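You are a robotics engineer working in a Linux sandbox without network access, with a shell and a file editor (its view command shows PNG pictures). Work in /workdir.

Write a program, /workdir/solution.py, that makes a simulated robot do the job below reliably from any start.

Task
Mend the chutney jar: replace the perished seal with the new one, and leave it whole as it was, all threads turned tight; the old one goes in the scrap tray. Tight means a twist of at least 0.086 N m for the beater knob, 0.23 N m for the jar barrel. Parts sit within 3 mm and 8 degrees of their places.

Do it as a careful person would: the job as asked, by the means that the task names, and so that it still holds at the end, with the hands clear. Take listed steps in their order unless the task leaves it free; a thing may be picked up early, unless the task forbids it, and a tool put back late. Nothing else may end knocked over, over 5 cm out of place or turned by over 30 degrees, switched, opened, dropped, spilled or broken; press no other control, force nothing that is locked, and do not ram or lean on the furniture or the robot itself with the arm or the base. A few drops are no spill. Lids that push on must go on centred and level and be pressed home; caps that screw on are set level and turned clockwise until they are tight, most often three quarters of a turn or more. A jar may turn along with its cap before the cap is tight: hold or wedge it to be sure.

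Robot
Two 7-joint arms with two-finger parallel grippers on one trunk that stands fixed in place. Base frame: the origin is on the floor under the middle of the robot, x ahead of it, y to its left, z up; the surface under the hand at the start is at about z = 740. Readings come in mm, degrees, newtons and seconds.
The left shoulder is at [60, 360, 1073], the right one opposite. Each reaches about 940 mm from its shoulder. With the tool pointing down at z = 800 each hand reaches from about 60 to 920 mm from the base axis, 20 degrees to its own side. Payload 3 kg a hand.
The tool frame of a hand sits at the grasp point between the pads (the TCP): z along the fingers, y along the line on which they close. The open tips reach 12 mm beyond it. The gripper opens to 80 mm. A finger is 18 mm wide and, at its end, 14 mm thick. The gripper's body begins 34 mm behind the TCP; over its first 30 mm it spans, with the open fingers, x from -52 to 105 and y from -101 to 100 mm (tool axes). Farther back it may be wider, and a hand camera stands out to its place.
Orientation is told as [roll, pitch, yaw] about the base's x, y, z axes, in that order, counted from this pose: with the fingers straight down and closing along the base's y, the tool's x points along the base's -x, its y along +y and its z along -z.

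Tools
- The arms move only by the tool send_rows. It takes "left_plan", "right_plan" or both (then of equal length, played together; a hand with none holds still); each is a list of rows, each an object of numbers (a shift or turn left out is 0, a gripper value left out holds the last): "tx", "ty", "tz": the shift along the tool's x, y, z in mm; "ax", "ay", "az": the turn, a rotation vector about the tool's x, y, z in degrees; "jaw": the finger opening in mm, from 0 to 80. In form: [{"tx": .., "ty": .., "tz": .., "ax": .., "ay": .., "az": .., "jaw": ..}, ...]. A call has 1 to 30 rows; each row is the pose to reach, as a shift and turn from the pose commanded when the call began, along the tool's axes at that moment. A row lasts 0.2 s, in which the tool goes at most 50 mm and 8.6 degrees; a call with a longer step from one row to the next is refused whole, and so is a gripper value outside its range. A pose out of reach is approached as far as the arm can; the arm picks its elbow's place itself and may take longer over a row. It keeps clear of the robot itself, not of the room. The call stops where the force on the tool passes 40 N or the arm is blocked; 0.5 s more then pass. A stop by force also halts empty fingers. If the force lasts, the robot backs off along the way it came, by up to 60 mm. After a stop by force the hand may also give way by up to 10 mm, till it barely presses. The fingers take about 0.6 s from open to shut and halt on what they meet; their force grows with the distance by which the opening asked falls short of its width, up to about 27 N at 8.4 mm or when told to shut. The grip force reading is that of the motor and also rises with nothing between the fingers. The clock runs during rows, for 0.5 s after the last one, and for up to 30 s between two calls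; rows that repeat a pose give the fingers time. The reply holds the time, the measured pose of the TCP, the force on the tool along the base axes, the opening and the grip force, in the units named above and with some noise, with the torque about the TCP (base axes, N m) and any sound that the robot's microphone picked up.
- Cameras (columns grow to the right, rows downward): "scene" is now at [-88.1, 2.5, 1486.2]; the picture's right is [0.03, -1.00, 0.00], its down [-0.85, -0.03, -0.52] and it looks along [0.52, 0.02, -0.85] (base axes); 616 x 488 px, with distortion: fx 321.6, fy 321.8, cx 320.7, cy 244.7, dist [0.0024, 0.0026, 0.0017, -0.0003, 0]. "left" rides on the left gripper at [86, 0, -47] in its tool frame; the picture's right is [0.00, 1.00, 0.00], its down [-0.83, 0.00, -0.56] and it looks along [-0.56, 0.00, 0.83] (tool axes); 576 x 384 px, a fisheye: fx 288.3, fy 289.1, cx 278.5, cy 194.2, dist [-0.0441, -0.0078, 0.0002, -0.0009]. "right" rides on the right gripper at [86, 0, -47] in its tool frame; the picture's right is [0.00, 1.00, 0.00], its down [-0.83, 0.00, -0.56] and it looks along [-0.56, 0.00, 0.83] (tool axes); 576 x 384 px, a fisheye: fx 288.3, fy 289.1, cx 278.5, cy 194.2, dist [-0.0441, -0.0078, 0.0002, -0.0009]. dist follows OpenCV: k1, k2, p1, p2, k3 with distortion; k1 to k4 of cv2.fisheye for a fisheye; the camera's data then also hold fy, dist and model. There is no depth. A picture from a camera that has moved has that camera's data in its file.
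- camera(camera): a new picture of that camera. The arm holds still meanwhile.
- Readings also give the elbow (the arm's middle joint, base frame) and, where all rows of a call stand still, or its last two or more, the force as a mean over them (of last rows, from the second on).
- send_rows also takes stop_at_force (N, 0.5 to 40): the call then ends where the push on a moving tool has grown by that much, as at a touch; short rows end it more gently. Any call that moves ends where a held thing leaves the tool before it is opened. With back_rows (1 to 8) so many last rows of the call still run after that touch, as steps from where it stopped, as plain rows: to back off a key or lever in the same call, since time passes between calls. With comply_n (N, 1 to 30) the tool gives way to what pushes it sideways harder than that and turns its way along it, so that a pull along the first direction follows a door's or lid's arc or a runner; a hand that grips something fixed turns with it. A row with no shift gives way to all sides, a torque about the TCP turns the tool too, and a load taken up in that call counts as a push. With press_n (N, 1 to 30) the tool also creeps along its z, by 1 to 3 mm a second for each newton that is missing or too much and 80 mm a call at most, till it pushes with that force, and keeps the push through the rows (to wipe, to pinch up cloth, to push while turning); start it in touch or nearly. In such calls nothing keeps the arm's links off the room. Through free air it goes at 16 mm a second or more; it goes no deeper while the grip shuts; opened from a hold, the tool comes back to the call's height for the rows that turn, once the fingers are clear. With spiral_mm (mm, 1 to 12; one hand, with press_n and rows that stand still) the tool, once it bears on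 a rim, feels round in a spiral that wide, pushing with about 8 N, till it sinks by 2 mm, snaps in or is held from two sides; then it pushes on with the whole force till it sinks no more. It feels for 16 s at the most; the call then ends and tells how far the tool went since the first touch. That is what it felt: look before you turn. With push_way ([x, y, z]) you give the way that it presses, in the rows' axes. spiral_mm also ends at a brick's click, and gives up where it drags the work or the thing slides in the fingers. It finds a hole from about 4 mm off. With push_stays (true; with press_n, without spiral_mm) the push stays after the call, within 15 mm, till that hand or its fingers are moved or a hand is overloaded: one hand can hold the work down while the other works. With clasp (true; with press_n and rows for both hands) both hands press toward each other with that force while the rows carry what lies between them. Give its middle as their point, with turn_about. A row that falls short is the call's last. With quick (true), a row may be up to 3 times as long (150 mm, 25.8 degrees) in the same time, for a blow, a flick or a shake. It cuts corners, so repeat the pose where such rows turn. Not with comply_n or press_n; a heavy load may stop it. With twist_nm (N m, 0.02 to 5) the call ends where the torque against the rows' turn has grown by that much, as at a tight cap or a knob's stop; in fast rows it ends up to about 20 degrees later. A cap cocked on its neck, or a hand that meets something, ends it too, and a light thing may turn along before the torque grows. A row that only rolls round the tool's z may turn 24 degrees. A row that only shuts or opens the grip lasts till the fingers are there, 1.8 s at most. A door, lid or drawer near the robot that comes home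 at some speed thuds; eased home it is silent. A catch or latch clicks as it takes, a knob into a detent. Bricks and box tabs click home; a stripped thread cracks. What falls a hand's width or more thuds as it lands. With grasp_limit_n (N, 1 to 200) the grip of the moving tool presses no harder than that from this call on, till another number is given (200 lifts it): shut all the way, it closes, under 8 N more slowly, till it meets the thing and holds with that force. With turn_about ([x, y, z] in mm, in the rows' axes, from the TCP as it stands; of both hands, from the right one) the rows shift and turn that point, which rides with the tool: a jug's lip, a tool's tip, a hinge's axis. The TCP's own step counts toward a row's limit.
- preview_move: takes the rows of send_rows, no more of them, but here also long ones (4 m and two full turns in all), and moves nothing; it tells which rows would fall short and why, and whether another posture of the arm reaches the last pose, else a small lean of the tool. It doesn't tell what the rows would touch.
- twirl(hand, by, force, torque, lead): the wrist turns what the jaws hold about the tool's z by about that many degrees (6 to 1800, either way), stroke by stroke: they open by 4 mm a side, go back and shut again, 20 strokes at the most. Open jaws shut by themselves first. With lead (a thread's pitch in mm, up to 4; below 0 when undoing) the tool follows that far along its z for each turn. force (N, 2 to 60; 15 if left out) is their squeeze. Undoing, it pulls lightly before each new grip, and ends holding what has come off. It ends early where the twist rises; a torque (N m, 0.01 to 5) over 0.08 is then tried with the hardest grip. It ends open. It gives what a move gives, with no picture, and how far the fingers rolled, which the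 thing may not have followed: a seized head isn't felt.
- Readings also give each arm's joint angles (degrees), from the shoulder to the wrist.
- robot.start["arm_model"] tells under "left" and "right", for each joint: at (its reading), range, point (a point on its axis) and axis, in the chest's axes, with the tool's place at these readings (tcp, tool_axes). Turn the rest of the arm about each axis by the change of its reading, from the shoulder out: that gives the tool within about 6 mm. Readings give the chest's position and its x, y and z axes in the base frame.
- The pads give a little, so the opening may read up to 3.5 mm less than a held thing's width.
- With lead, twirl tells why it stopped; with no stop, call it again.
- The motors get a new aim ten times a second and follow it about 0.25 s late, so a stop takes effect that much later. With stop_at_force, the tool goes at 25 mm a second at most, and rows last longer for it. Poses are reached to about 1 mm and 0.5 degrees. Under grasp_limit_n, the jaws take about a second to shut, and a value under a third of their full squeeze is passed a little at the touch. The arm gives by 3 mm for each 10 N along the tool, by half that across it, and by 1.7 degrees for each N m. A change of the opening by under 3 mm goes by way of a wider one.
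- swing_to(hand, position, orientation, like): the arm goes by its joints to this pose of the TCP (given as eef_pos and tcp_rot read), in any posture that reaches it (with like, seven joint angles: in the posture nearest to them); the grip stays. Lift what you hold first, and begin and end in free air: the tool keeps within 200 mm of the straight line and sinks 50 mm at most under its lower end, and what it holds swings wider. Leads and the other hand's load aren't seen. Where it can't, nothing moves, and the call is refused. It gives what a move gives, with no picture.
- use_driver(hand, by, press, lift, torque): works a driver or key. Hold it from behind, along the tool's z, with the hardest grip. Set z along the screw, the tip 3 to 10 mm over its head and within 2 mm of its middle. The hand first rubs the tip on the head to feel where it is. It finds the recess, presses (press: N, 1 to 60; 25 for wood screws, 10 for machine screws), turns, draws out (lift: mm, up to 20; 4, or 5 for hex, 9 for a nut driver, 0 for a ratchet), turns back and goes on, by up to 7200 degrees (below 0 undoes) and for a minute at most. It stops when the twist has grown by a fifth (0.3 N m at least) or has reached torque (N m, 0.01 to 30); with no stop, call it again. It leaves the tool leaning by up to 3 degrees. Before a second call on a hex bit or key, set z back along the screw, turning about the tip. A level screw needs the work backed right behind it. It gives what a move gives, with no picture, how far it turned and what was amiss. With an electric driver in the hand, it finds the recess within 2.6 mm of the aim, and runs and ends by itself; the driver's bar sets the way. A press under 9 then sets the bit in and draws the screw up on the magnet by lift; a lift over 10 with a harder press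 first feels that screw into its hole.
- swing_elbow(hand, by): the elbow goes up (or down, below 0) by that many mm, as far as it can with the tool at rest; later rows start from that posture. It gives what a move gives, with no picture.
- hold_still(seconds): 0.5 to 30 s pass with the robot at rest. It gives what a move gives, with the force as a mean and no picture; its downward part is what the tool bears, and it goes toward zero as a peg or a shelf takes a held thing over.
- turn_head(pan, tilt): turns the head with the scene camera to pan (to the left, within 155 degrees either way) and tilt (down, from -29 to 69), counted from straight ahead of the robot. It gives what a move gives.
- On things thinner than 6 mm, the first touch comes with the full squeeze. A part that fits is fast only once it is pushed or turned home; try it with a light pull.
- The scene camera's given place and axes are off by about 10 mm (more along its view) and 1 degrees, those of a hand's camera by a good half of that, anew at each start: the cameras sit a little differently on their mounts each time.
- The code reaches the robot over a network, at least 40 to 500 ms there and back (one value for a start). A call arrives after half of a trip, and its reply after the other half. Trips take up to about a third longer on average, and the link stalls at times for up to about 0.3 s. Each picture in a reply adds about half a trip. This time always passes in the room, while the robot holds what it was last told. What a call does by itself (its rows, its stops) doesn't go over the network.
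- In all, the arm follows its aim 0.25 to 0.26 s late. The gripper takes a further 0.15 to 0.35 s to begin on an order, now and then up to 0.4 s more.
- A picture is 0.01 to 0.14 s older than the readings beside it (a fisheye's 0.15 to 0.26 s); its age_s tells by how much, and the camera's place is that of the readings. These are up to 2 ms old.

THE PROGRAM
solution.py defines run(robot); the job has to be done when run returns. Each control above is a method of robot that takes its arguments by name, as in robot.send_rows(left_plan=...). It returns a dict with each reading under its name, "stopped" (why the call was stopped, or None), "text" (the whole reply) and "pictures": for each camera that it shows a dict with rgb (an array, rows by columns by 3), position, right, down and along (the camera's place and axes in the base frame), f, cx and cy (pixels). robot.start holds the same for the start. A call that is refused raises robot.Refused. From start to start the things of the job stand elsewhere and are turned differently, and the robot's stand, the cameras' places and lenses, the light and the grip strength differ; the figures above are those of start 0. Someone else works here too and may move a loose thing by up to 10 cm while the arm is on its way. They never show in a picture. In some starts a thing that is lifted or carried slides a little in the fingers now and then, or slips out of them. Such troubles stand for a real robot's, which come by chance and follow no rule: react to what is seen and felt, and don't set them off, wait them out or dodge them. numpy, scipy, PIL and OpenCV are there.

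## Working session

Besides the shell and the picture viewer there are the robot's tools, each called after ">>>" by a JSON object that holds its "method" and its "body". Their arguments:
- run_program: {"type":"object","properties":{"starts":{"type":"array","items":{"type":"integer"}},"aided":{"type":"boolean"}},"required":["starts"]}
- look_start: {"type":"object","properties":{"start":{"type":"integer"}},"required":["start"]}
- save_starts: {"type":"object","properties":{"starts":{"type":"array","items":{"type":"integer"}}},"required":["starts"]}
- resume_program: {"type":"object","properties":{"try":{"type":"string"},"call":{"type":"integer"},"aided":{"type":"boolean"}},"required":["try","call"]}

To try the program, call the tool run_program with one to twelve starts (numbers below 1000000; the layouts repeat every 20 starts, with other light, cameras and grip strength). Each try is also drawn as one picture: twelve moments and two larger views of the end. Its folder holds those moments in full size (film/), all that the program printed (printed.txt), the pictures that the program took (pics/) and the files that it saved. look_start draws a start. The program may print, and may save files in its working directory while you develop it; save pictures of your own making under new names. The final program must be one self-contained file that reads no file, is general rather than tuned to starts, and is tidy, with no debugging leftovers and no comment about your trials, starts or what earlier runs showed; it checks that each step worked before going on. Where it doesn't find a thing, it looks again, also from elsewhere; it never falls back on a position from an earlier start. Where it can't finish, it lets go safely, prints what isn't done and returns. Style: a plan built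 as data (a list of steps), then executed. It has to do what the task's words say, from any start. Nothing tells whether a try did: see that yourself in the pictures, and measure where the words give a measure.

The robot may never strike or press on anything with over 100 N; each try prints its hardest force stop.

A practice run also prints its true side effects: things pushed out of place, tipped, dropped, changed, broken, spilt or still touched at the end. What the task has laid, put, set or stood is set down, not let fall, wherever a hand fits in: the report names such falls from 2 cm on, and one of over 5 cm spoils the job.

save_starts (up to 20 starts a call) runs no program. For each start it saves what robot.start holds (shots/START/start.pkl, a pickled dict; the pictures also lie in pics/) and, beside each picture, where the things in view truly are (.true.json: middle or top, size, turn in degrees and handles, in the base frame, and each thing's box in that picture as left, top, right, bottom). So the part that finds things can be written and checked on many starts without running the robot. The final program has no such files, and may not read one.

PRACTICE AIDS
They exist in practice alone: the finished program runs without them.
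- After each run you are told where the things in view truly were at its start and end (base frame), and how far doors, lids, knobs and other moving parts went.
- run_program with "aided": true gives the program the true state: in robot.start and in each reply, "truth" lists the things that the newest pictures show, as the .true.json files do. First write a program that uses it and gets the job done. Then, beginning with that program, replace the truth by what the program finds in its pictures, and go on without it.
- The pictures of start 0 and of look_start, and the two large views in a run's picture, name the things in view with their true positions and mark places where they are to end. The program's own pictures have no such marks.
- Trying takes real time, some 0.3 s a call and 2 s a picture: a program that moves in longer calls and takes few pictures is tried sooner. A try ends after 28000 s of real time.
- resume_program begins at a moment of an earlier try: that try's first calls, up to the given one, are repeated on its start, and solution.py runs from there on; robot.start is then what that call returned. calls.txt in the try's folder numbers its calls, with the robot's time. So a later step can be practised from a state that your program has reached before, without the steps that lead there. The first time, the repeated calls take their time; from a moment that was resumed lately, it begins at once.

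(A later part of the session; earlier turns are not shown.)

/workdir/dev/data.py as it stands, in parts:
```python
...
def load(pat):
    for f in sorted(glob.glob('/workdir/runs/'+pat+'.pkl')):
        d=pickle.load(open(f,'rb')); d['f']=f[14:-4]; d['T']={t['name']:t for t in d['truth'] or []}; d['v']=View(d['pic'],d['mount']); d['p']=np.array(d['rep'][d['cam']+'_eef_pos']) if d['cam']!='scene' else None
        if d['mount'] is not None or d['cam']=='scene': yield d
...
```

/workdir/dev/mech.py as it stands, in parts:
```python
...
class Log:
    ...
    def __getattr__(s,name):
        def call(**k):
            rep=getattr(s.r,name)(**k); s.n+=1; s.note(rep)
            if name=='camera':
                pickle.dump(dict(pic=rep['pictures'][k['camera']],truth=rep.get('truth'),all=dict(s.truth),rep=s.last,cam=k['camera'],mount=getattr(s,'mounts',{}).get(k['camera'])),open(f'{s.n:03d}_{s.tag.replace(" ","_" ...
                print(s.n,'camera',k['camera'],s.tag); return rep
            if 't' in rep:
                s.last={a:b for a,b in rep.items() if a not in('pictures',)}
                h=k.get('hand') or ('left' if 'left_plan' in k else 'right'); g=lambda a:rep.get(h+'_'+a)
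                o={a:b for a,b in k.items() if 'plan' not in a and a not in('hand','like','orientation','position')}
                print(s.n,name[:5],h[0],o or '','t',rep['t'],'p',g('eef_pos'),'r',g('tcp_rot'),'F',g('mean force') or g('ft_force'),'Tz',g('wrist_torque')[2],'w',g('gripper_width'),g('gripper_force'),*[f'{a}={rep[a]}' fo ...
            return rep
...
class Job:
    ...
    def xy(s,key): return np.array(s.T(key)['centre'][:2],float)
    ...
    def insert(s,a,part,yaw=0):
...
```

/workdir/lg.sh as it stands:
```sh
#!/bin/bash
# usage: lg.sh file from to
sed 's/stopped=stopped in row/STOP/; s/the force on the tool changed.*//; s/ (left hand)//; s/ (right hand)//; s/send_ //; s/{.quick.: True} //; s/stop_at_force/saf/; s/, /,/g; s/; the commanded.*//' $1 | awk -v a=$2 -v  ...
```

View /workdir/tmp/m.png

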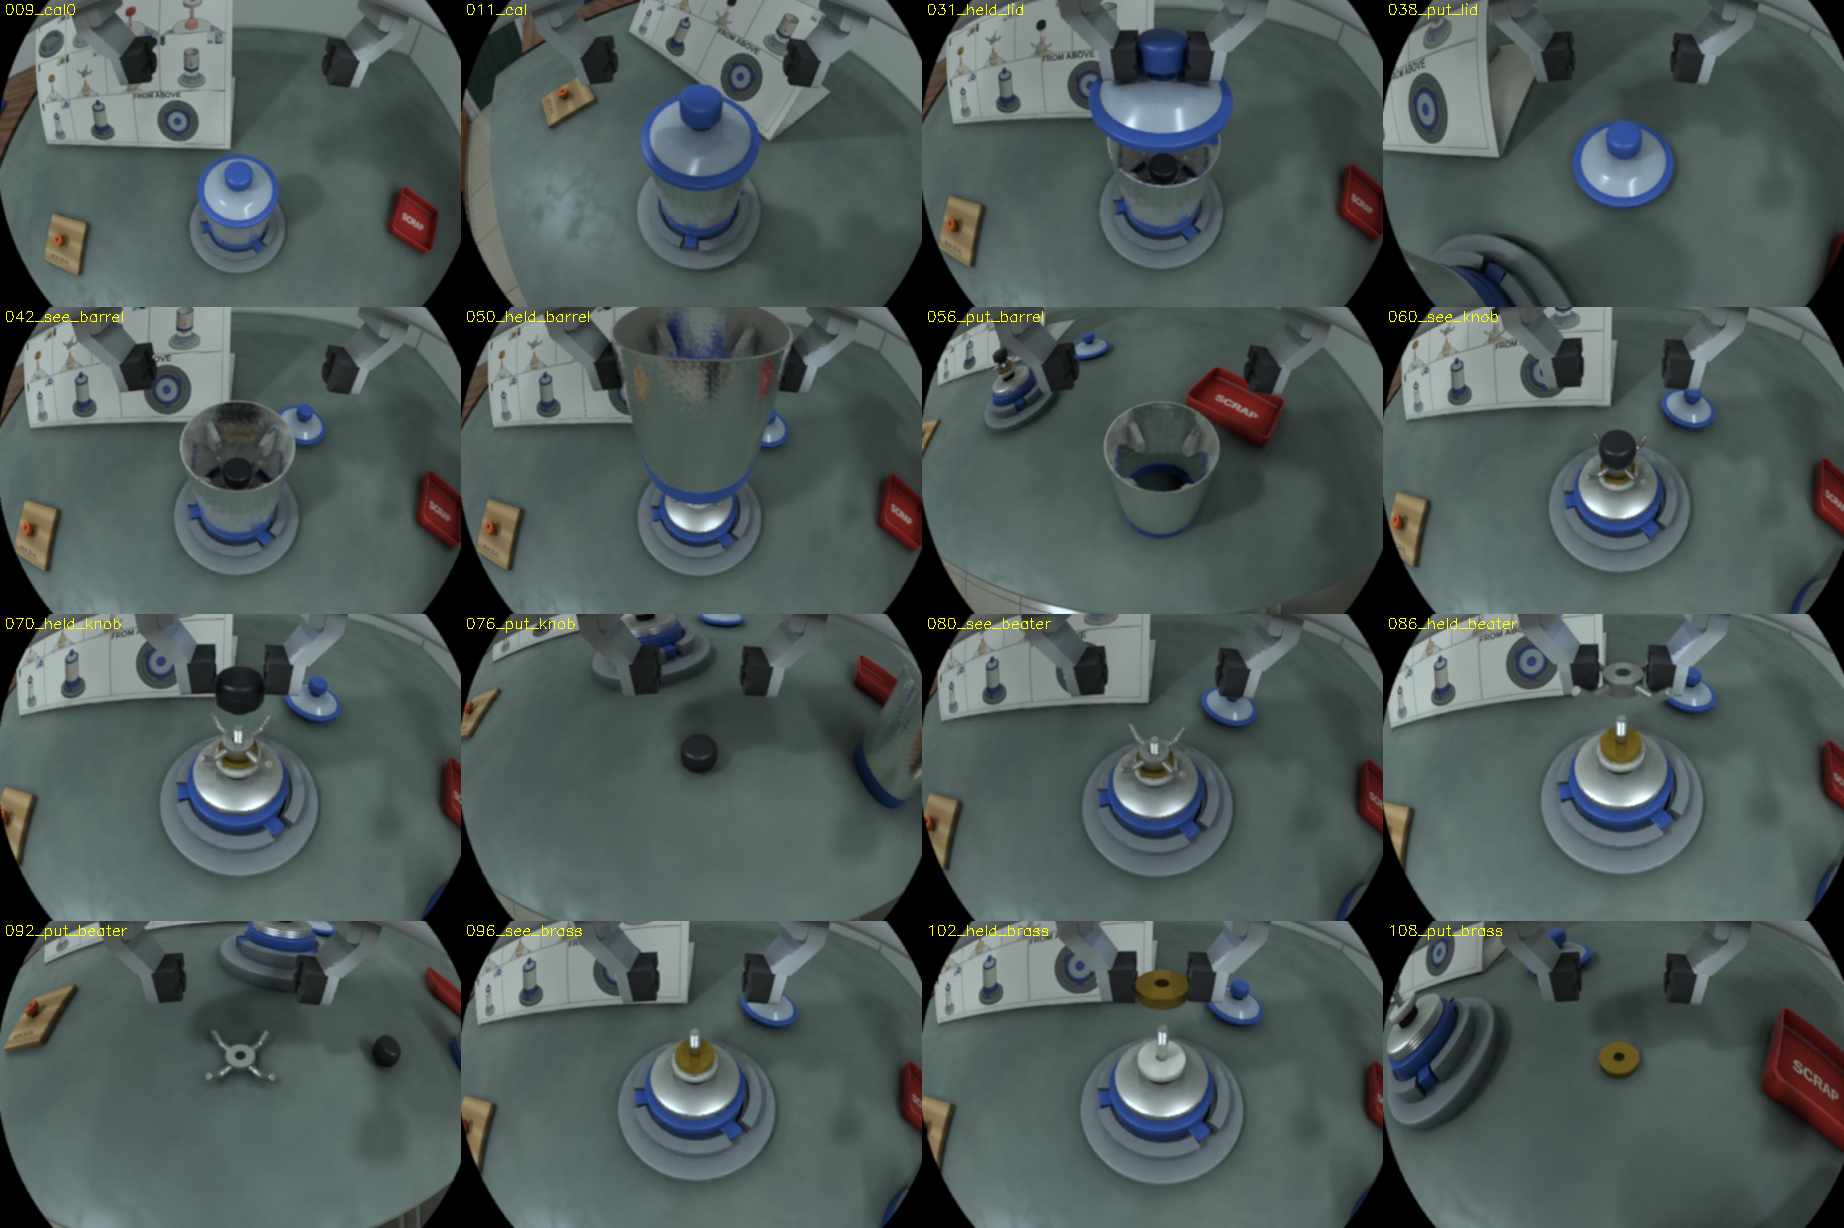

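View /workdir/tmp/m2.png

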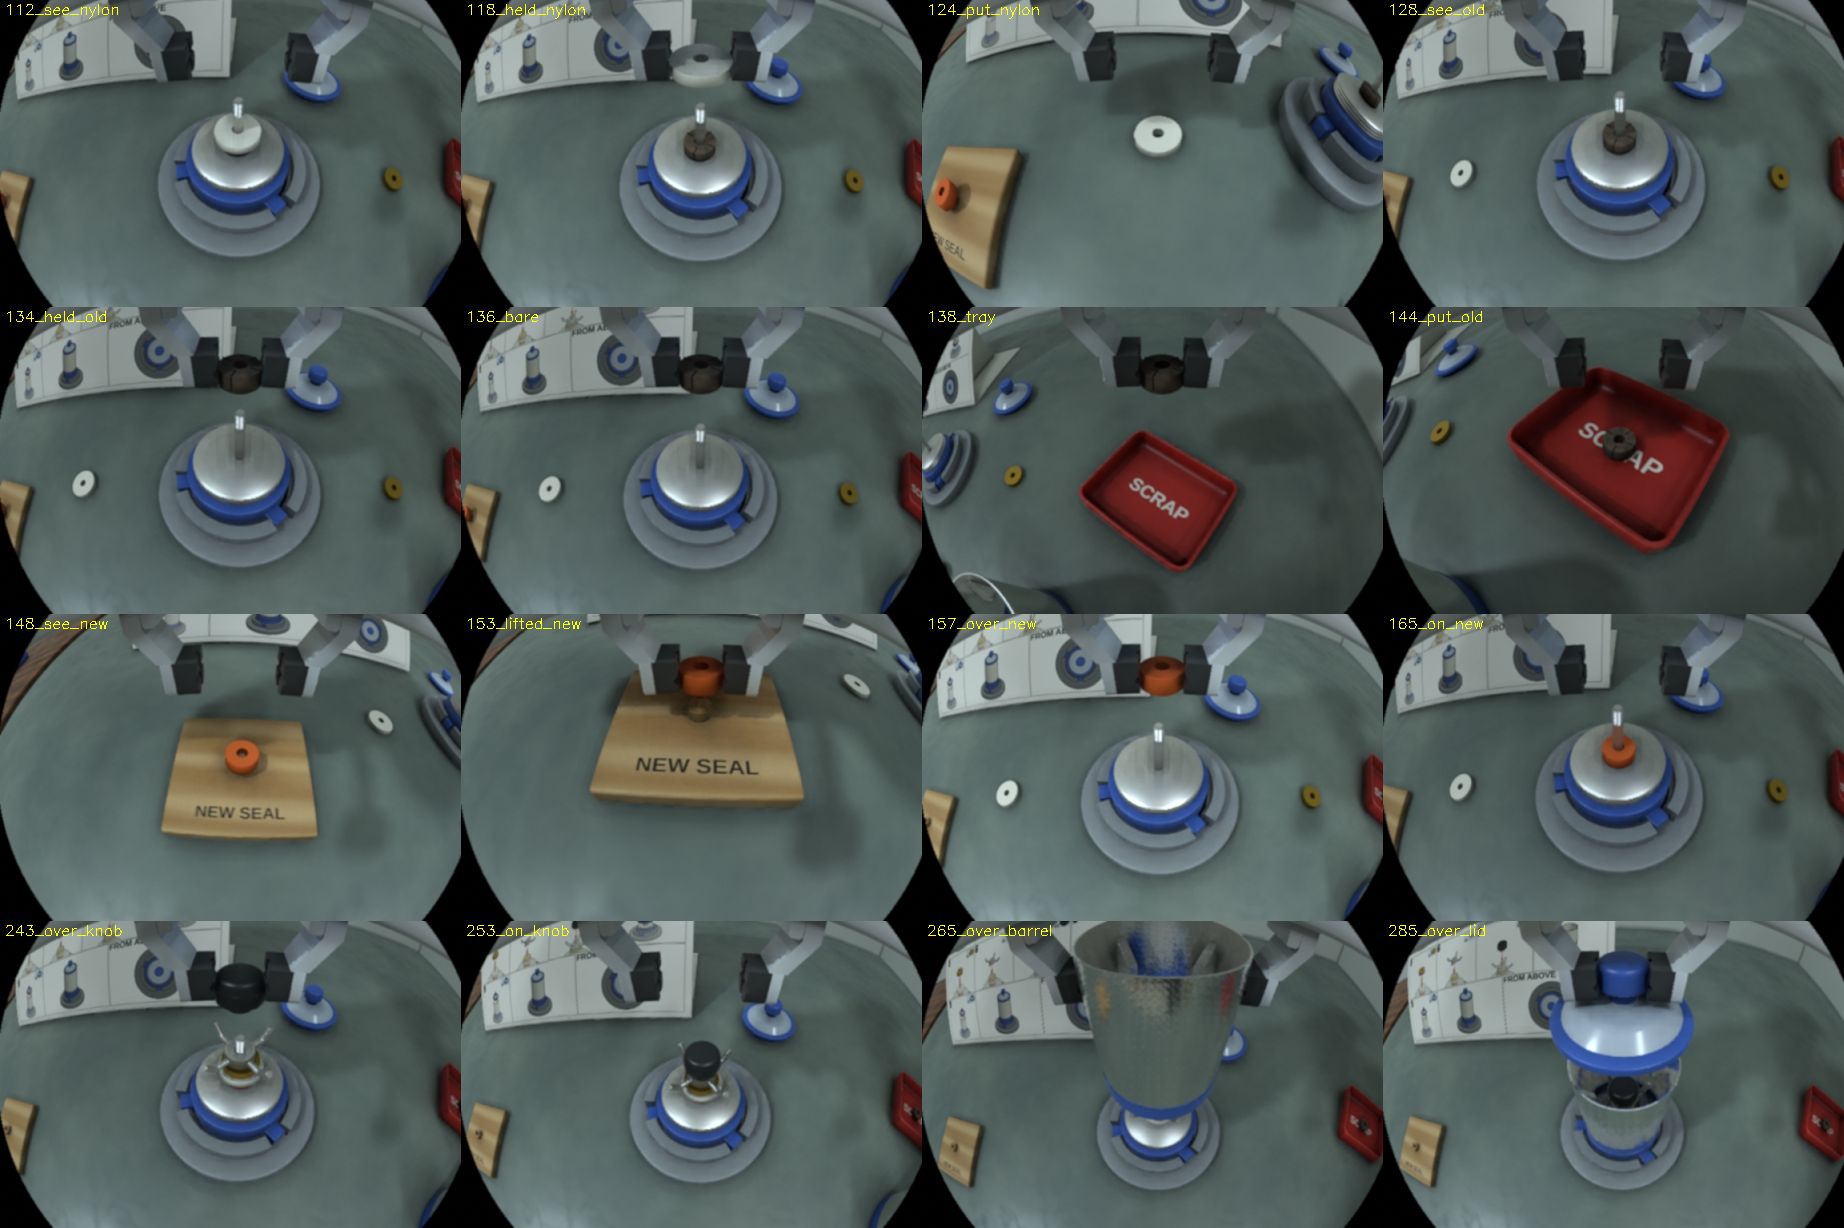

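```bash
cd /workdir; grep -h "stopped=" runs/013_start*/printed.txt | sed 's/.*stopped=//' | sed 's/[0-9.]\+/N/g' | sort | uniq -c | sort -rn | cut -c1-400 | head -20; python3 - <<'E'
import pickle
d=pickle.load(open('runs/013_start1/253_on_knob.pkl','rb'))
print(d['rep'].keys()); print(d['rep']['text'][:1500])
print({k:v for k,v in d['pic'].items() if k!='rgb'})
E
./lg.sh runs/013_start1/printed.txt 240 296
```

```text
     50 stopped in row N (right hand): the force on the tool changed by as much as was asked; the commanded pose now lies on the row's line, as far along as the tool got
     50 stopped in row N (left hand): the force on the tool changed by as much as was asked; the commanded pose now lies on the row's line, as far along as the tool got
     15 stopped in row N (right hand): the force on the tool passed its limit at N N (the readings are from after the stop); the commanded pose is now the measured one
     12 it has come off its thread and is still held
      9 the twist at the wrist rose to the torque asked for
      5 stopped in row N (right hand): it sank and bears again, or is held from two sides; the commanded pose is now the measured one
      5 stopped in row N (left hand): it sank and bears again, or is held from two sides; the commanded pose is now the measured one
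      3 stopped in row N (left hand): the force on the tool passed its limit at N N (the readings are from after the stop); the commanded pose is now the measured one
      2 the jaws are shut, and hold nothing
      2 the grip shut on nothing
      2 it turns too hard, or the strokes slip, at about N N m
      1 the force on the tool passed its limit at N N (the readings are from after the stop); the commanded pose is now the measured one
      1 stopped in row N (right hand): the held thing left the tool; the commanded pose is now the measured one
      1 stopped in row N (right hand): the arm was blocked; the commanded pose is now the measured one
      1 stopped in row N (left hand): the held thing left the tool; the commanded pose is now the measured one
      1 stopped (right hand): the arm was blocked (forearm on something outside); the commanded pose is now the measured one
dict_keys(['stopped', 'text', 't', 'left_eef_pos', 'left_tcp_rot', 'left_ft_force', 'left_wrist_torque', 'left_gripper_width', 'left_gripper_force', 'left_joint angles', 'left_elbow', 'right_eef_pos', 'right_tcp_rot', 'right_ft_force', 'right_wrist_torque', 'right_gripper_width', 'right_gripper_force', 'right_joint angles', 'right_elbow', "left joints allow a turn about the tool's z of", 'chest position', 'chest axes', 'head pan, tilt', 'truth'])
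t: 726.6
left_eef_pos: [598.2, 136.3, 889.6]
left_tcp_rot: [0.0, 0.2, 0.3]
left_ft_force: [-0.6, 0.3, 0.6]
left_wrist_torque: [0.0, 0.03, 0.01]
left_gripper_width: 35.4
left_gripper_force: 0.0
left_joint angles: [14.1, 20.6, 8.6, 120.1, -4.6, 39.8, 25.9]
left_elbow: [240.1, 302.6, 1339.4]
right_eef_pos: [429.7, -380.0, 1080.1]
right_tcp_rot: [-0.1, -0.1, 0.1]
right_ft_force: [0.1, 0.4, 0.3]
right_wrist_torque: [0.04, 0.03, -0.01]
right_gripper_width: 80.0
right_gripper_force: 0.1
right_joint angles: [-4.8, -32.2, 1.6, 148.7, 0.8, 63.4, -3.8]
right_elbow: [-37.6, -347.0, 1383.8]
left joints allow a turn about the tool's z of: [270.0, -100.0]
chest position: [-0.2, -0.0, 1073.0]
chest axes: [[1.0, 0.0, 0.0001], [0.0, 1.0, 0.0], [-0.0001, 0.0, 1.0]]
head pan, tilt: [11.6, 47.1]
{'position': array([512.9, 135.8, 937.3]), 'right': array([-2.7e-03,  1.0e+00, -2.0e-04]), 'down': array([0.8289, 0.0023, 0.5594]), 'along': array([ 0.5594,  0.0013, -0.8289]), 'f': 288.3, 'cx': 278.5, 'cy': 194.2, 'fy': 289.1, 'dist': array([-0.0441, -0.0078,  0.0002, -0.0009]), 'model': 'fisheye', 'age_s': 0.182}
240 l  t 543.2 p [458.2,81.1,860.0] r [0.1,0.1,0.0] F [0.6,0.4,-0.8] Tz 0.04 w 21.7 28.8
241 l  t 545.1 p [599.3,134.6,858.9] r [0.0,0.1,0.0] F [-0.3,-1.2,0.2] Tz 0.0 w 21.7 29.0
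242 l  t 546.2 p [599.4,134.2,869.4] r [0.1,0.0,0.0] F [0.2,-0.1,-0.2] Tz 0.01 w 21.7 29.0
243 camera left over knob
      TRUTH [('jar foot',[597.0,130.0,790.0],-50.0,0),('beater knob',[599.0,134.0,860.0],-54.0,0)]
off [-0.4 -0.2]
244 l  t 547.4 p [599.7,134.4,854.8] r [0.1,0.0,0.0] F [-0.2,-0.8,0.2] Tz 0.05 w 21.7 29.3
245 l  t 548.5 p [601.9,134.9,848.6] r [0.1,0.0,0.0] F [0.3,0.4,-0.4] Tz 0.0 w 21.7 28.7
246 l {'saf': 2} t 550.4 p [600.4,134.5,844.6] r [0.1,0.1,0.0] F [-0.7,-0.2,0.6] Tz 0.07 w 21.7 29.1 STOP 6: 
      TRUTH [('jar foot',[597.0,130.0,790.0],-50.0,0),('beater knob',[600.0,134.0,835.0],-54.0,0)]
247 twirl l {'by': 1800,'force': 20,'lead': 1,'torque': 0.12} t 614.9 p [598.9,135.5,841.7] r [-0.2,-0.1,109.2] F [0.15,-0.15,0.09] Tz 0.01 w 34.6 0.1 fingers rolled=1150.0 strokes=7
      TRUTH [('jar holder',[600.0,135.0,754.0],-50.0,0),('wire beater',[599.0,136.0,815.0],-51.0,0),('beater knob',[599.0,136.0,829.0],-124.0,0)]
248 twirl l {'by': 1800,'force': 20,'lead': 1,'torque': 0.12} t 676.7 p [598.2,135.2,839.9] r [-0.7,0.1,108.6] F [0.28,-0.18,-0.02] Tz 0.0 w 34.7 0.1 fingers rolled=900.0 strokes=6
      TRUTH [('jar holder',[600.0,135.0,754.0],-50.0,0),('wire beater',[599.0,136.0,815.0],-52.0,0),('beater knob',[599.0,135.0,827.0],55.0,0)]
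249 twirl l {'by': 1800,'force': 20,'lead': 1,'torque': 0.12} t 722.6 p [597.9,136.0,839.7] r [0.3,-0.1,-91.2] F [0.31,0.11,0.08] Tz 0.01 w 34.7 0.0 fingers rolled=365.0 strokes=5 stopped=th
      TRUTH [('jar holder',[600.0,135.0,754.0],-50.0,0),('wire beater',[599.0,135.0,815.0],-52.0,0),('beater knob',[599.0,135.0,826.0],35.0,0)]
250 l  t 724.0 p [597.9,136.0,839.7] r [0.3,-0.1,-91.2] F [-0.01,0.2,0.18] Tz 0.02 w 35.4 0.1
251 l  t 725.0 p [598.7,136.5,889.3] r [0.2,-0.1,-91.2] F [1.0,0.6,-0.9] Tz 0.01 w 35.4 0.1
252 l t 726.6 p [598.2,136.3,889.6] r [0.0,0.2,0.3] F [-0.6,0.3,0.6] Tz 0.01 w 35.4 0.0
253 camera left on knob
254 l  t 727.8 p [598.3,135.5,925.2] r [0.0,0.2,0.0] F [0.3,-0.4,-0.9] Tz 0.02 w 35.4 0.0
255 l  t 729.8 p [451.5,-74.6,924.5] r [0.1,0.0,0.1] F [0.7,0.7,-0.3] Tz -0.04 w 80.2 0.0
256 l  t 731.2 p [450.7,-76.1,882.4] r [-0.1,0.1,0.0] F [-0.3,-0.5,0.5] Tz 0.01 w 80.2 0.0
257 camera left see barrel
      TRUTH [('jar barrel',[452.0,-76.0,784.0],130.0,0)]
258 l  t 732.3 p [451.7,-75.0,845.4] r [-0.1,0.1,0.0] F [0.5,-1.0,0.5] Tz 0.0 w 80.2 0.0
259 l  t 734.4 p [452.1,-77.3,811.1] r [0.0,0.1,0.0] F [0.3,-0.3,0.2] Tz -0.01 w 80.2 0.0
260 l  t 736.1 p [452.1,-77.1,811.2] r [-0.2,0.1,0.0] F [-0.07,0.01,-0.11] Tz 0.0 w 66.8 29.0
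261 l  t 737.6 p [452.8,-77.5,822.7] r [-0.1,0.1,0.0] F [-0.4,0.0,-1.9] Tz 0.0 w 66.8 29.6
262 camera left lifted barrel
263 l  t 739.4 p [451.8,-77.6,925.3] r [0.2,0.1,0.0] F [0.3,0.7,-2.0] Tz 0.01 w 67.0 28.9
264 l  t 742.1 p [600.7,133.0,925.2] r [0.2,0.1,0.0] F [0.5,-1.7,-1.5] Tz 0.0 w 67.0 28.8
265 camera left over barrel
      TRUTH [('jar foot',[596.0,132.0,790.0],-49.0,0),('jar barrel',[601.0,133.0,898.0],130.0,0)]
266 l {'saf': 4} t 745.3 p [601.1,132.3,870.8] r [0.1,0.0,0.0] F [-0.3,-0.5,-2.3] Tz 0.04 w 67.0 28.5
267 l  t 746.6 p [600.0,136.0,863.7] r [0.2,0.1,0.0] F [-0.6,0.0,-0.9] Tz 0.03 w 67.0 28.9
268 l {'saf': 3} t 749.3 p [599.2,134.9,855.4] r [0.0,0.1,0.0] F [0.6,0.4,-1.2] Tz -0.01 w 67.0 28.8 STOP 10: 
      TRUTH [('jar foot',[596.0,132.0,791.0],-49.0,0),('jar barrel',[599.0,135.0,828.0],130.0,0)]
269 twirl l {'by': 1080,'force': 40,'lead': 3,'torque': 0.35} t 787.7 p [599.0,133.8,850.7] r [-0.2,0.3,-127.6] F [0.29,0.14,-0.17] Tz -0.01 w 80.1 0.1 fingers rolled=536.0 strokes=5 stopped
      TRUTH [('jar holder',[599.0,134.0,754.0],-58.0,0),('jar barrel',[599.0,134.0,822.0],-58.0,0),('wire beater',[599.0,134.0,815.0],-60.0,0),('beater knob',[599.0,135.0,826.0],35.0,0)]
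270 l  t 788.6 p [599.0,133.8,850.6] r [-0.2,0.3,-127.6] F [-0.06,0.39,0.02] Tz 0.0 w 80.1 0.0
271 l  t 789.6 p [598.2,132.8,919.6] r [-0.2,0.3,-127.7] F [0.2,0.0,-0.5] Tz 0.0 w 80.1 0.0
272 l t 791.7 p [598.7,133.6,921.3] r [-0.1,0.1,0.1] F [0.0,-0.5,0.2] Tz -0.02 w 80.1 0.1
273 camera left on barrel
274 l  t 792.8 p [598.8,133.9,925.4] r [-0.1,0.1,0.0] F [-0.3,-0.3,0.4] Tz -0.01 w 80.1 0.1
275 l  t 794.5 p [724.3,49.4,925.2] r [0.2,0.1,0.0] F [1.0,0.0,0.4] Tz 0.03 w 44.0 0.0
276 l  t 795.9 p [724.2,47.9,833.2] r [0.2,0.0,0.0] F [0.2,0.6,-0.3] Tz 0.04 w 44.0 0.0
277 camera left see lid
      TRUTH [('chutney jar lid',[725.0,49.0,759.0],55.0,0)]
278 l  t 797.1 p [725.4,49.1,794.5] r [0.2,0.0,0.0] F [0.1,-0.3,-0.2] Tz 0.04 w 44.0 0.0
279 l  t 798.8 p [725.0,48.7,774.1] r [0.2,0.0,0.0] F [0.0,0.4,0.7] Tz 0.01 w 44.0 0.2
280 l  t 800.2 p [725.0,48.6,773.7] r [0.1,0.0,0.0] F [-0.14,-0.02,0.08] Tz -0.01 w 20.9 29.1
281 l  t 801.7 p [724.7,48.7,785.5] r [0.2,0.0,0.0] F [0.0,0.9,-0.3] Tz 0.01 w 20.9 29.1
282 camera left lifted lid
283 l  t 803.8 p [724.9,50.3,923.9] r [0.2,0.1,0.0] F [-0.1,0.4,-0.7] Tz 0.0 w 20.9 28.8
284 l  t 805.8 p [599.6,135.4,924.9] r [0.2,0.0,0.0] F [0.3,0.1,-0.8] Tz 0.06 w 20.9 29.4
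285 camera left over lid
      TRUTH [('jar barrel',[599.0,134.0,822.0],-58.0,0),('chutney jar lid',[600.0,135.0,911.0],55.0,0)]
286 l  t 807.1 p [599.4,135.0,910.1] r [0.2,0.0,0.0] F [-0.8,0.8,0.3] Tz 0.03 w 20.9 29.5
287 l  t 808.4 p [601.0,133.9,902.7] r [0.2,0.0,0.0] F [-0.6,-0.3,-0.3] Tz -0.01 w 20.9 28.7
288 l {'saf': 3} t 810.4 p [601.0,133.7,900.0] r [0.1,0.0,0.0] F [-0.8,-1.0,-0.2] Tz 0.01 w 20.9 28.7 STOP 7: 
      TRUTH [('chutney jar lid',[601.0,134.0,886.0],55.0,1)]
289 l {'saf': 18} t 813.4 p [599.2,133.7,897.0] r [-0.2,-0.2,-0.1] F [-1.6,1.4,2.0] Tz -0.06 w 20.7 29.0 STOP 12: 
      TRUTH [('chutney jar lid',[600.0,133.0,884.0],55.0,6)]
290 l  t 814.6 p [600.2,133.5,896.0] r [-0.2,-0.2,-0.1] F [-0.7,0.39,0.79] Tz 0.01 w 44.8 0.0
291 l  t 815.9 p [601.5,133.0,938.5] r [-0.2,-0.2,-0.1] F [-1.0,0.2,-0.3] Tz 0.0 w 44.8 0.2
292 camera left on lid
293 l  t 816.9 p [601.8,133.0,958.7] r [-0.2,-0.2,-0.1] F [0.4,-0.7,-0.4] Tz 0.0 w 44.8 0.1
294 l  t 819.4 p [429.5,378.5,1081.2] r [0.2,0.0,0.2] F [0.9,0.1,0.5] Tz -0.01 w 80.1 0.0
295 camera scene end
      TRUTH [('jar holder',[599.0,134.0,754.0],-58.0,0),('jar foot',[596.0,131.0,790.0],-57.0,0),('new seal',[600.0,134.0,792.0],-102.0,0),('jar barrel',[600.0,134.0,822.0],-58.0,0),('chutne
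Tue Dec 22 07:29:47 2026
```

```bash
cd /workdir; python3 - <<'E'
import pickle
d=pickle.load(open('shots/0/start.pkl','rb'))
m=d['arm_model']
for h in ('left','right'):
    print(h,{k:(v if k!='joints' else [(j['at'],j['range']) for j in v]) for k,v in m[h].items()})
E
grep -B6 -A3 "held thing left" runs/013_start*/printed.txt | sed 's/runs.013_//; s/printed.txt//' | cut -c1-260
```

```text
left {'at': [14.4, 7.54, 3.94, 108.49, -0.58, 63.99, 18.55], 'range': [[-164.0, 164.0], [-99.0, 99.0], [-164.0, 164.0], [6.0, 174.0], [-164.0, 164.0], [-33.0, 179.0], [-209.0, 119.0]], 'point': [[60.0, 360.0, 0.0], [60.0, 360.0, 0.0], [100.2, 349.7, 313.3], [177.8, 323.9, 302.5], [539.5, 203.4, 208.2], [539.5, 203.4, 208.2], [623.0, 175.4, 101.2]], 'axis': [[0.0, 0.0, -1.0], [0.2486, 0.9686, 0.0], [-0.1272, 0.0326, -0.9913], [0.3139, 0.9494, -0.009], [-0.852, 0.2859, 0.4386], [0.3181, 0.948, 0.0], [0.0001, 0.0, 1.0]], 'slides': [False, False, False, False, False, False, False], 'tcp': [623.0, 175.4, 1.2], 'tool_axes': [[-1.0, 0.0, 0.0001], [0.0, 1.0, 0.0], [-0.0001, 0.0, -1.0]]}
right {'at': [4.12, -3.98, 3.17, 116.78, 0.24, 67.2, 7.18], 'range': [[-164.0, 164.0], [-99.0, 99.0], [-164.0, 164.0], [6.0, 174.0], [-164.0, 164.0], [-33.0, 179.0], [-209.0, 119.0]], 'point': [[60.0, -360.0, 0.0], [60.0, -360.0, 0.0], [38.1, -361.6, 315.2], [119.8, -351.1, 321.0], [502.7, -302.5, 248.1], [502.7, -302.5, 248.1], [590.0, -291.5, 141.1]], 'axis': [[0.0, 0.0, 1.0], [-0.0718, 0.9974, 0.0], [-0.0692, -0.005, 0.9976], [-0.1267, 0.9919, -0.0038], [0.9146, 0.1153, -0.3877], [-0.1251, 0.9921, 0.0], [-0.0001, 0.0, -1.0]], 'slides': [False, False, False, False, False, False, False], 'tcp': [589.9, -291.5, 41.1], 'tool_axes': [[-1.0, -0.0001, 0.0001], [-0.0001, 1.0, 0.0], [-0.0001, 0.0, -1.0]]}
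start2/-104 send_ r  t 533.1 p [759.8, -74.1, 842.7] r [-0.1, 0.0, 0.0] F [0.1, 1.0, -1.0] Tz -0.01 w 22.7 32.5
start2/-105 send_ r  t 534.1 p [759.7, -74.2, 860.0] r [-0.1, 0.0, 0.0] F [-0.1, -0.5, 0.7] Tz 0.04 w 22.7 31.8
start2/-106 camera right held brass
start2/-      TRUTH [('jar foot', [759.0, -78.0, 790.0], -2.0, 0), ('thrust washer', [758.0, -74.0, 850.0], -2.0, 0)]
start2/-107 send_ r  t 535.9 p [676.8, 63.4, 860.3] r [-0.2, 0.0, 0.0] F [0.1, 0.2, -0.2] Tz -0.02 w 22.7 31.6
start2/-108 send_ r  t 537.5 p [676.2, 62.2, 758.1] r [-0.1, 0.0, 0.0] F [-0.4, -0.2, 1.1] Tz 0.04 w 0.2 22.9
start2/:109 send_ r {'stop_at_force': 2} t 538.2 p [676.1, 62.0, 758.1] r [-0.1, 0.0, 0.0] F [-0.4, 0.4, -0.2] Tz -0.03 w 0.2 23.3 stopped=stopped in row 1 (right hand): the held thing left the tool; the commanded pose is now the measured one
start2/-110 send_ r  t 539.4 p [676.1, 62.0, 758.1] r [-0.1, 0.0, 0.0] F [-0.09, 0.06, 0.19] Tz 0.0 w 38.2 0.1
start2/-111 send_ r  t 540.6 p [676.2, 62.0, 800.5] r [-0.1, 0.0, 0.0] F [-0.3, 0.0, -0.1] Tz 0.02 w 38.2 0.0
start2/-112 camera right put brass
--
start7/-      TRUTH [('jar holder', [701.0, 121.0, 754.0], -123.0, 0), ('beater knob', [700.0, 123.0, 836.0], -20.0, 1)]
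start7/-67 send_ l  t 327.1 p [700.2, 122.2, 865.2] r [0.2, 0.6, 99.7] F [-0.4, -0.5, 0.0] Tz -0.02 w 21.2 31.1
start7/-68 send_ l  t 328.0 p [700.3, 122.3, 865.0] r [0.2, 0.6, 99.7] F [-0.3, -0.1, 0.2] Tz 0.03 w 21.2 31.2
start7/-69 send_ l {'quick': True} t 330.0 p [701.3, 121.6, 866.3] r [0.1, 0.0, 0.4] F [0.4, -1.3, -0.5] Tz 0.01 w 21.2 31.0
start7/-70 camera left held knob
start7/-      TRUTH [('jar holder', [701.0, 121.0, 754.0], -123.0, 0), ('jar foot', [696.0, 125.0, 790.0], -123.0, 0), ('new seal', [716.0, 377.0, 760.0], -82.0, 0), ('jar barrel', [535.0, -200.0, 784.0], 58.0, 0), ('chutney jar lid', [540.0, 284.0, 759.0], -1
start7/:71 send_ l  t 332.6 p [555.4, 159.2, 865.7] r [-0.1, 0.0, 0.1] F [-0.4, 0.8, 0.2] Tz -0.02 w 0.1 24.4 heard=thud stopped=stopped in row 5 (left hand): the held thing left the tool; the commanded pose is now the measured one
start7/-72 send_ l  t 334.3 p [556.4, 160.3, 763.8] r [-0.1, 0.0, 0.1] F [-0.2, 0.1, 0.0] Tz -0.03 w 0.1 24.5
start7/-73 send_ l {'stop_at_force': 2} t 336.8 p [555.8, 159.7, 754.4] r [-0.1, 0.0, 0.1] F [-1.6, -0.1, 0.1] Tz -0.01 w 0.1 25.1
start7/-74 send_ l  t 338.1 p [555.7, 159.7, 754.5] r [-0.1, 0.0, 0.1] F [0.07, 0.01, -0.04] Tz -0.02 w 35.9 0.2
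```

View /workdir/tmp/scenes1.png

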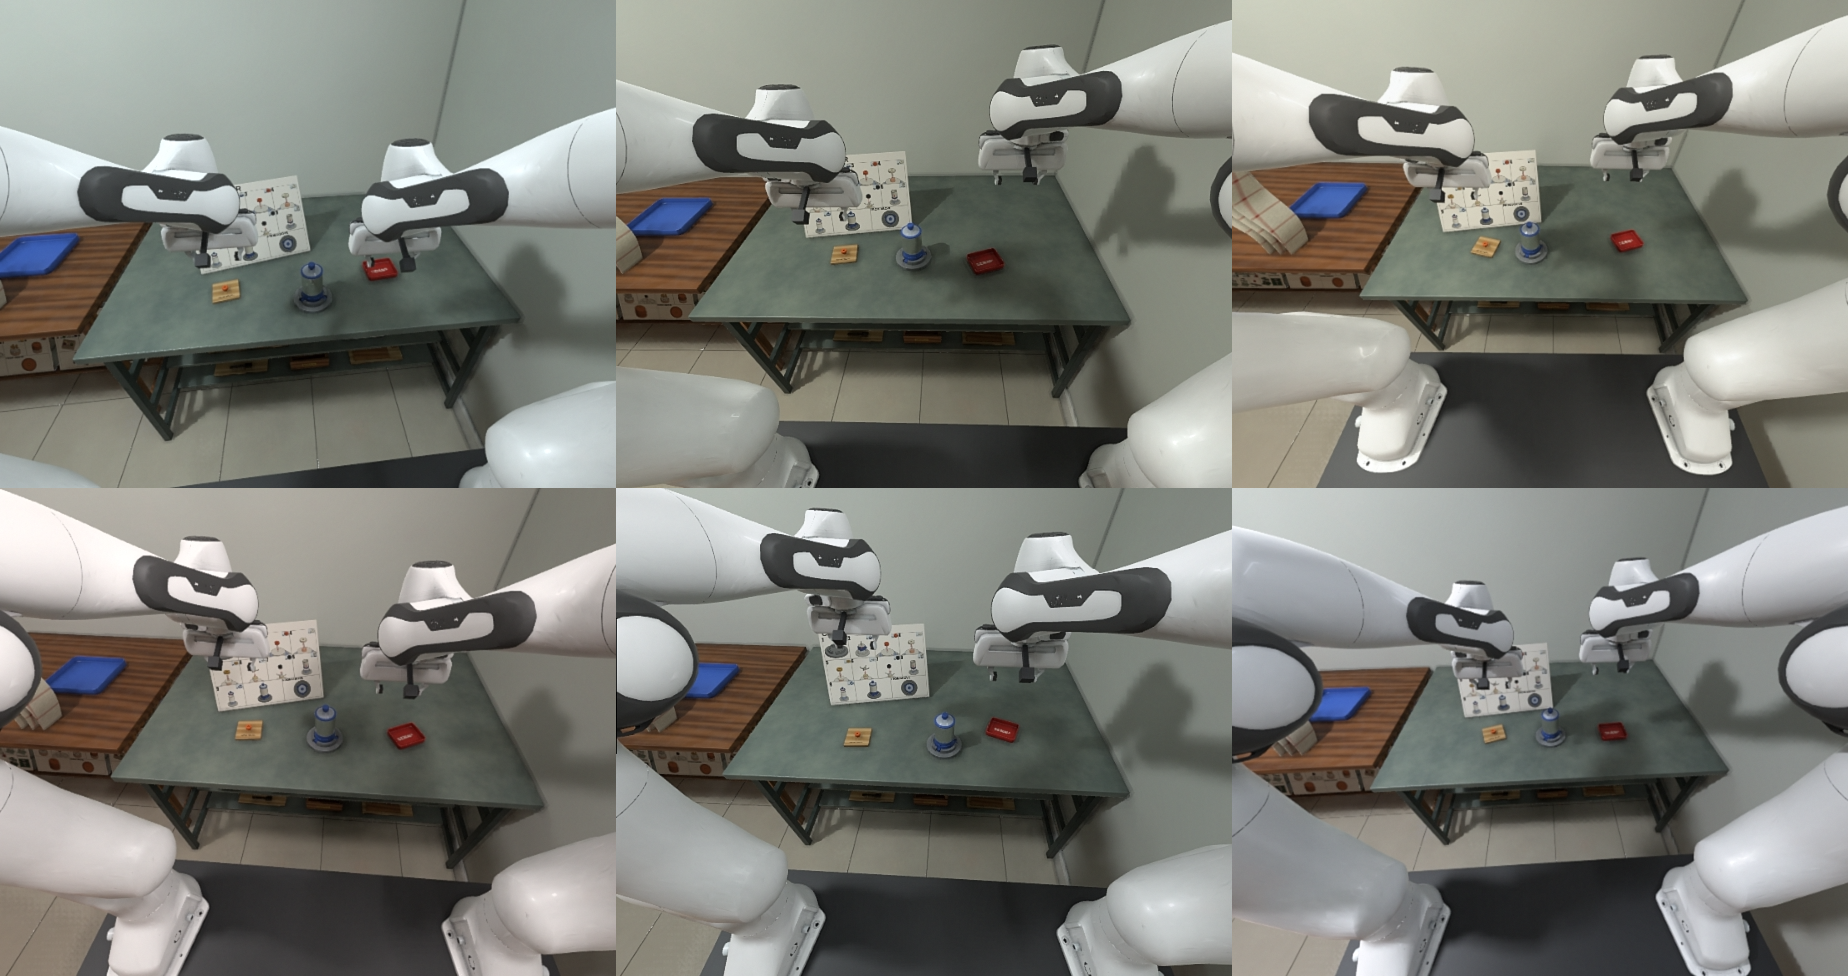

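```bash
cd /workdir; cat > dev/arm.py <<'E'
import re
import numpy as np
from scipy.spatial.transform import Rotation

def axes_of(pose):
    return Rotation.from_euler("xyz", pose[3:], degrees=True).as_matrix() * [-1, 1, -1]

class Arm:
    def __init__(self, robot, hand):
        self.robot, self.hand = robot, hand
        self.side = 1 if hand == "left" else -1
        self.shoulder = np.array([60.0, 360.0 * self.side])
        self.mount = None
        self.reply = robot.start
        self.aim = np.zeros(6)
        self.aim, self.doubt = self.pose, np.full(6, 0.02)

    def read(self, name):
        return np.array(self.reply[f"{self.hand}_{name}"], float)

    @property
    def pose(self):
        pose = np.r_[self.read("eef_pos"), self.read("tcp_rot")]
        pose[5] += 360 * round((self.aim[5] - pose[5]) / 360)
        return pose

    @property
    def width(self):
        return float(self.read("gripper_width"))

    def span(self, xy):
        return np.linalg.norm(np.asarray(xy)[..., :2] - self.shoulder, axis=-1)

    def line(self, goal, count, hold=0, jaw=None, **options):
        start = self.aim.copy()
        poses = [start + (goal - start) * min(i / count, 1) for i in range(1, count + hold + 1)]
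        for first in range(0, len(poses), 30):
            chunk, axes = poses[first:first + 30], axes_of(self.aim)
            rows = []
            for pose in chunk:
                turn = Rotation.from_matrix(axes.T @ axes_of(pose)).as_rotvec(degrees=True)
                row = dict(zip(("tx", "ty", "tz", "ax", "ay", "az"), map(float, [*(pose - self.aim)[:3] @ axes, *turn])))
                rows.append(row if jaw is None else {**row, "jaw": float(jaw)})
            self.reply = self.robot.send_rows(**{f"{self.hand}_plan": rows}, **options)
            self.aim, stopped = chunk[-1], self.reply["stopped"]
            if stopped or "out of reach" in self.reply["text"]:
                row = re.search(r"row (\d+)", stopped or "")
                if row:
                    self.aim = chunk[min(int(row[1]), len(chunk)) - 1]
                way = (goal - start) / (np.linalg.norm(goal - start) + 1e-9)
                if "row's line" in (stopped or ""):
                    self.aim = start + way * (way @ (self.pose - start))
                    self.doubt += 0.3 * way ** 2
                else:
                    self.aim, self.doubt = self.pose, np.full(6, 0.3)
                return False
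        if "press_n" in options:
            self.aim[2], self.doubt[2] = self.pose[2], 2.0
        self.doubt[:3] += 1e-4 * np.linalg.norm((goal - start)[:3])
        return True

    def go(self, xy=None, z=None, yaw=None, step=40, turn=24, **options):
        goal = self.aim.copy()
        if xy is not None:
            goal[:2] = xy[:2]
        if z is not None:
            goal[2] = z
        if yaw is not None:
            goal[3:] = 0, 0, yaw
        way, roll = np.linalg.norm((goal - self.aim)[:3]), np.linalg.norm((goal - self.aim)[3:])
        count = int(np.ceil(max(1, way / step, roll / (turn if roll > 20 else min(turn, 8)))))
        if roll / count > 8.01:
            options["quick"] = True
        done = self.line(goal, count, **options)
        if done and step <= 5 and way > 6 and roll < 5 and np.linalg.norm(self.read("ft_force")) < 2.5:
            gain = self.doubt / (self.doubt + 0.1)
            self.aim, self.doubt = self.aim + gain * (self.pose - self.aim), self.doubt * (1 - gain)
        return done

    def jaw(self, width, **options):
        self.line(self.aim, 1, jaw=width, **options)
        return self.width

    def swing(self, pose, like):
        self.reply = self.robot.swing_to(hand=self.hand, position=[*map(float, pose[:3])], orientation=[*map(float, pose[3:])], like=like)
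        self.aim, self.doubt = np.array(pose, float), np.full(6, 0.3)
        return not self.reply["stopped"]

    def still(self, rows=3):
        self.line(self.aim, rows)
        return self.read("mean force") if f"{self.hand}_mean force" in self.reply else self.read("ft_force")
E
cat > solution.py <<'E'
import sys,time,traceback
sys.path.insert(0,'/workdir/dev')
import numpy as np
from arm import *
from mech import Log
np.set_printoptions(precision=2,suppress=True)
def main(robot):
    L,R=Arm(robot,'left'),Arm(robot,'right')
    T=lambda k:[t for n,t in robot.truth.items() if k in n][0]
    for a in (L,R): a.go(z=1080); a.go([430,380*a.side],1080,0)
    robot.tag='scene'; robot.camera(camera='scene')
    J=np.array(T('holder')['centre'][:2],float)
    A,H=R,L
    def pic(a,t): robot.tag=t; robot.camera(camera=a.hand)
    def yaws(): return {k:(T(k)['yaw'],T(k)['centre'][2]) for k in ('holder','foot','barrel','wire','knob') if any(k in n for n in robot.truth)}
    to=J-H.shoulder; head=-H.side*min(abs(np.degrees(np.arctan2(to[1],to[0])))+32,70)
    P=np.r_[J,811,0,82,head+180]; z=axes_of(P)[:,2]; P[:3]-=10*z
    A.go(J,940,head-180*np.sign(head),jaw=44,hold=1); pic(A,'lid')
    H.swing(P+np.r_[-90*z+[0,0,70],0,0,0],[-15,55,42,110,105,45,10]); print('swing err',H.pose-H.aim)
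    q=P[:3]-70*z; H.go(q,q[2]); print('err',H.pose-H.aim); H.go(P,P[2],step=5); print('err',H.pose-H.aim,H.pose-P); H.jaw(0)
    A.go(z=915); A.go(J,892,step=5); A.jaw(0); A.go(z=904,step=2); A.go(z=925,step=10,hold=2)
    H.jaw(80); H.go(q,q[2],step=20); H.go(P[:3]-90*z,P[2]+80); H.swing([430,380*H.side,1080,0,0,0],[0,0,0,120,0,60,0]); print('swing err',H.pose-H.aim)
    S=np.array([J[0]+20,J[1]-330]); A.go(S,yaw=0); A.go(z=780); A.go(z=770,step=1,stop_at_force=2); A.jaw(44); A.go(z=920); A.go(J,jaw=80,hold=1); pic(A,'see barrel')
    def creep(n,d,tag):
        for i in range(n):
            A.go(yaw=A.aim[5]+d,hold=4); print('   ##',tag,round(A.aim[5],1),'Tz',A.read('wrist_torque')[2],'F',A.read('ft_force'),yaws(),A.reply.get('heard'))
            if A.reply.get('heard') and 'crack' in A.reply['heard']: return
    A.go(z=875); A.go(J,850,step=5); A.jaw(0); print(A.reply['text'][:900])
    creep(25,2,'undo')
    A.go(yaw=A.aim[5]-200,turn=8,twist_nm=0.1); print('   ##',A.reply['stopped'],A.pose,A.aim,yaws())
    creep(12,-2,'tight')
    A.go(z=A.aim[2]-3,hold=3); creep(12,-2,'tight pressed'); A.go(z=A.aim[2]+3,hold=3)
    def strokes(n,d,lead,w,**k):
        for i in range(n):
            A.jaw(w); A.go(yaw=110*-np.sign(d)+20); A.jaw(0,**k)
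            A.go(z=A.aim[2]+lead*d/360,yaw=A.aim[5]+d); f=A.still(); print('   ##stroke',i,A.pose-A.aim,f,yaws())
    strokes(3,240,3,80)
    A.go(z=A.aim[2]+4,step=2); print('   ##lift',A.still(),yaws()); A.go(z=925,step=10)
    S=np.array([J[0]-110,J[1]-230]); A.go(S,yaw=0); A.go(z=820); A.go(z=808,step=1,stop_at_force=2); A.jaw(80); A.go(z=920); A.go(J,jaw=36); A.go(z=890,hold=1); pic(A,'see knob')
    K=np.array(T('knob')['centre'][:2],float)
    A.go(K,855,step=10); A.go(K,835,step=5); A.jaw(0)
    creep(25,2,'undo')
    A.go(yaw=A.aim[5]+100)
    A.go(yaw=A.aim[5]-240,turn=8,twist_nm=0.04); print('   ##',A.reply['stopped'],A.pose,A.aim,yaws())
    creep(3,0.01,'stay')
    A.jaw(36); A.go(yaw=100); A.jaw(0,grasp_limit_n=6)
    A.go(yaw=A.aim[5]+60); creep(3,0.01,'undone with 6');  A.go(yaw=A.aim[5]-60); creep(10,-6,'tight 6')
    A.jaw(36); A.go(yaw=100); A.jaw(0,grasp_limit_n=12); creep(10,-6,'tight 12')
    A.jaw(36); A.go(yaw=100); A.jaw(0,grasp_limit_n=200); creep(40,-4,'tight full')
    A.jaw(36); A.go(z=920)
def run(robot):
    print(time.ctime())
    try: main(Log(robot))
    except Exception: print(traceback.format_exc())
    print(time.ctime()); print('.\n'*1300)
E
python3 - <<'E'
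import json,glob
for s in range(20):
    t={x['name']:x for x in json.load(open(glob.glob(f'/workdir/shots/{s}/pics/*scene*.true.json')[0]))['things']}
    print(s,[ (k[-6:],t[k]['centre'][:2]) for k in ('jar holder','spares board','scrap tray','chutney jar leaflet') if k in t])
E
```

```text
0 [('holder', [465.0, -62.0]), (' board', [555.0, 230.0]), ('p tray', [646.0, -69.0]), ('eaflet', [834.0, 221.0])]
1 [('holder', [600.0, 134.0]), (' board', [540.0, 417.0]), ('p tray', [579.0, -172.0])]
2 [('holder', [762.0, -71.0]), (' board', [726.0, 234.0]), ('p tray', [719.0, -288.0]), ('eaflet', [989.0, 145.0])]
3 [('holder', [650.0, -94.0]), (' board', [666.0, 204.0]), ('p tray', [678.0, -320.0])]
4 [('holder', [726.0, -49.0]), (' board', [711.0, 297.0]), ('p tray', [721.0, -269.0])]
5 [('holder', [641.0, -42.0]), (' board', [638.0, 229.0]), ('p tray', [648.0, -307.0]), ('eaflet', [840.0, 234.0])]
6 [('holder', [645.0, -47.0]), (' board', [710.0, 250.0]), ('p tray', [753.0, -302.0])]
7 [('holder', [701.0, 121.0]), (' board', [716.0, 377.0]), ('p tray', [677.0, -134.0])]
8 [('holder', [550.0, 73.0]), (' board', [570.0, 257.0]), ('p tray', [608.0, -317.0]), ('eaflet', [779.0, 261.0])]
9 [('holder', [607.0, 30.0]), (' board', [627.0, 307.0]), ('p tray', [639.0, -260.0]), ('eaflet', [868.0, 276.0])]
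10 [('holder', [612.0, 9.0]), (' board', [634.0, 332.0]), ('p tray', [697.0, -212.0])]
11 [('holder', [662.0, -18.0]), (' board', [691.0, 230.0]), ('p tray', [668.0, -289.0]), ('eaflet', [926.0, 181.0])]
12 [('holder', [621.0, 117.0]), (' board', [669.0, 302.0]), ('p tray', [629.0, -68.0])]
13 [('holder', [412.0, 97.0]), (' board', [523.0, 405.0]), ('p tray', [566.0, -132.0]), ('eaflet', [794.0, 309.0])]
14 [('holder', [566.0, -35.0]), (' board', [559.0, 240.0]), ('p tray', [505.0, -314.0]), ('eaflet', [781.0, 213.0])]
15 [('holder', [473.0, -5.0]), (' board', [605.0, 246.0]), ('p tray', [592.0, -271.0]), ('eaflet', [843.0, 121.0])]
16 [('holder', [597.0, -3.0]), (' board', [544.0, 301.0]), ('p tray', [570.0, -265.0]), ('eaflet', [859.0, 238.0])]
17 [('holder', [694.0, 79.0]), (' board', [682.0, 358.0]), ('p tray', [691.0, -194.0])]
18 [('holder', [601.0, -31.0]), (' board', [701.0, 305.0]), ('p tray', [642.0, -244.0]), ('eaflet', [932.0, 267.0])]
19 [('holder', [547.0, -3.0]), (' board', [547.0, 221.0]), ('p tray', [613.0, -286.0]), ('eaflet', [841.0, 210.0])]
```

```bash
cd /workdir; sed -i 's/S=np.array(\[J\[0\]+20,J\[1\]-330\])/S=np.array([J[0]+120,J[1]-100])/; s/S=np.array(\[J\[0\]-110,J\[1\]-230\])/S=np.array([J[0]-60,J[1]-190])/' solution.py; grep -n "S=np" solution.py | cut -c1-60
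```

```text
23:    S=np.array([J[0]+120,J[1]-100]); A.go(S,yaw=0); A.go(
39:    S=np.array([J[0]-60,J[1]-190]); A.go(S,yaw=0); A.go(z
```

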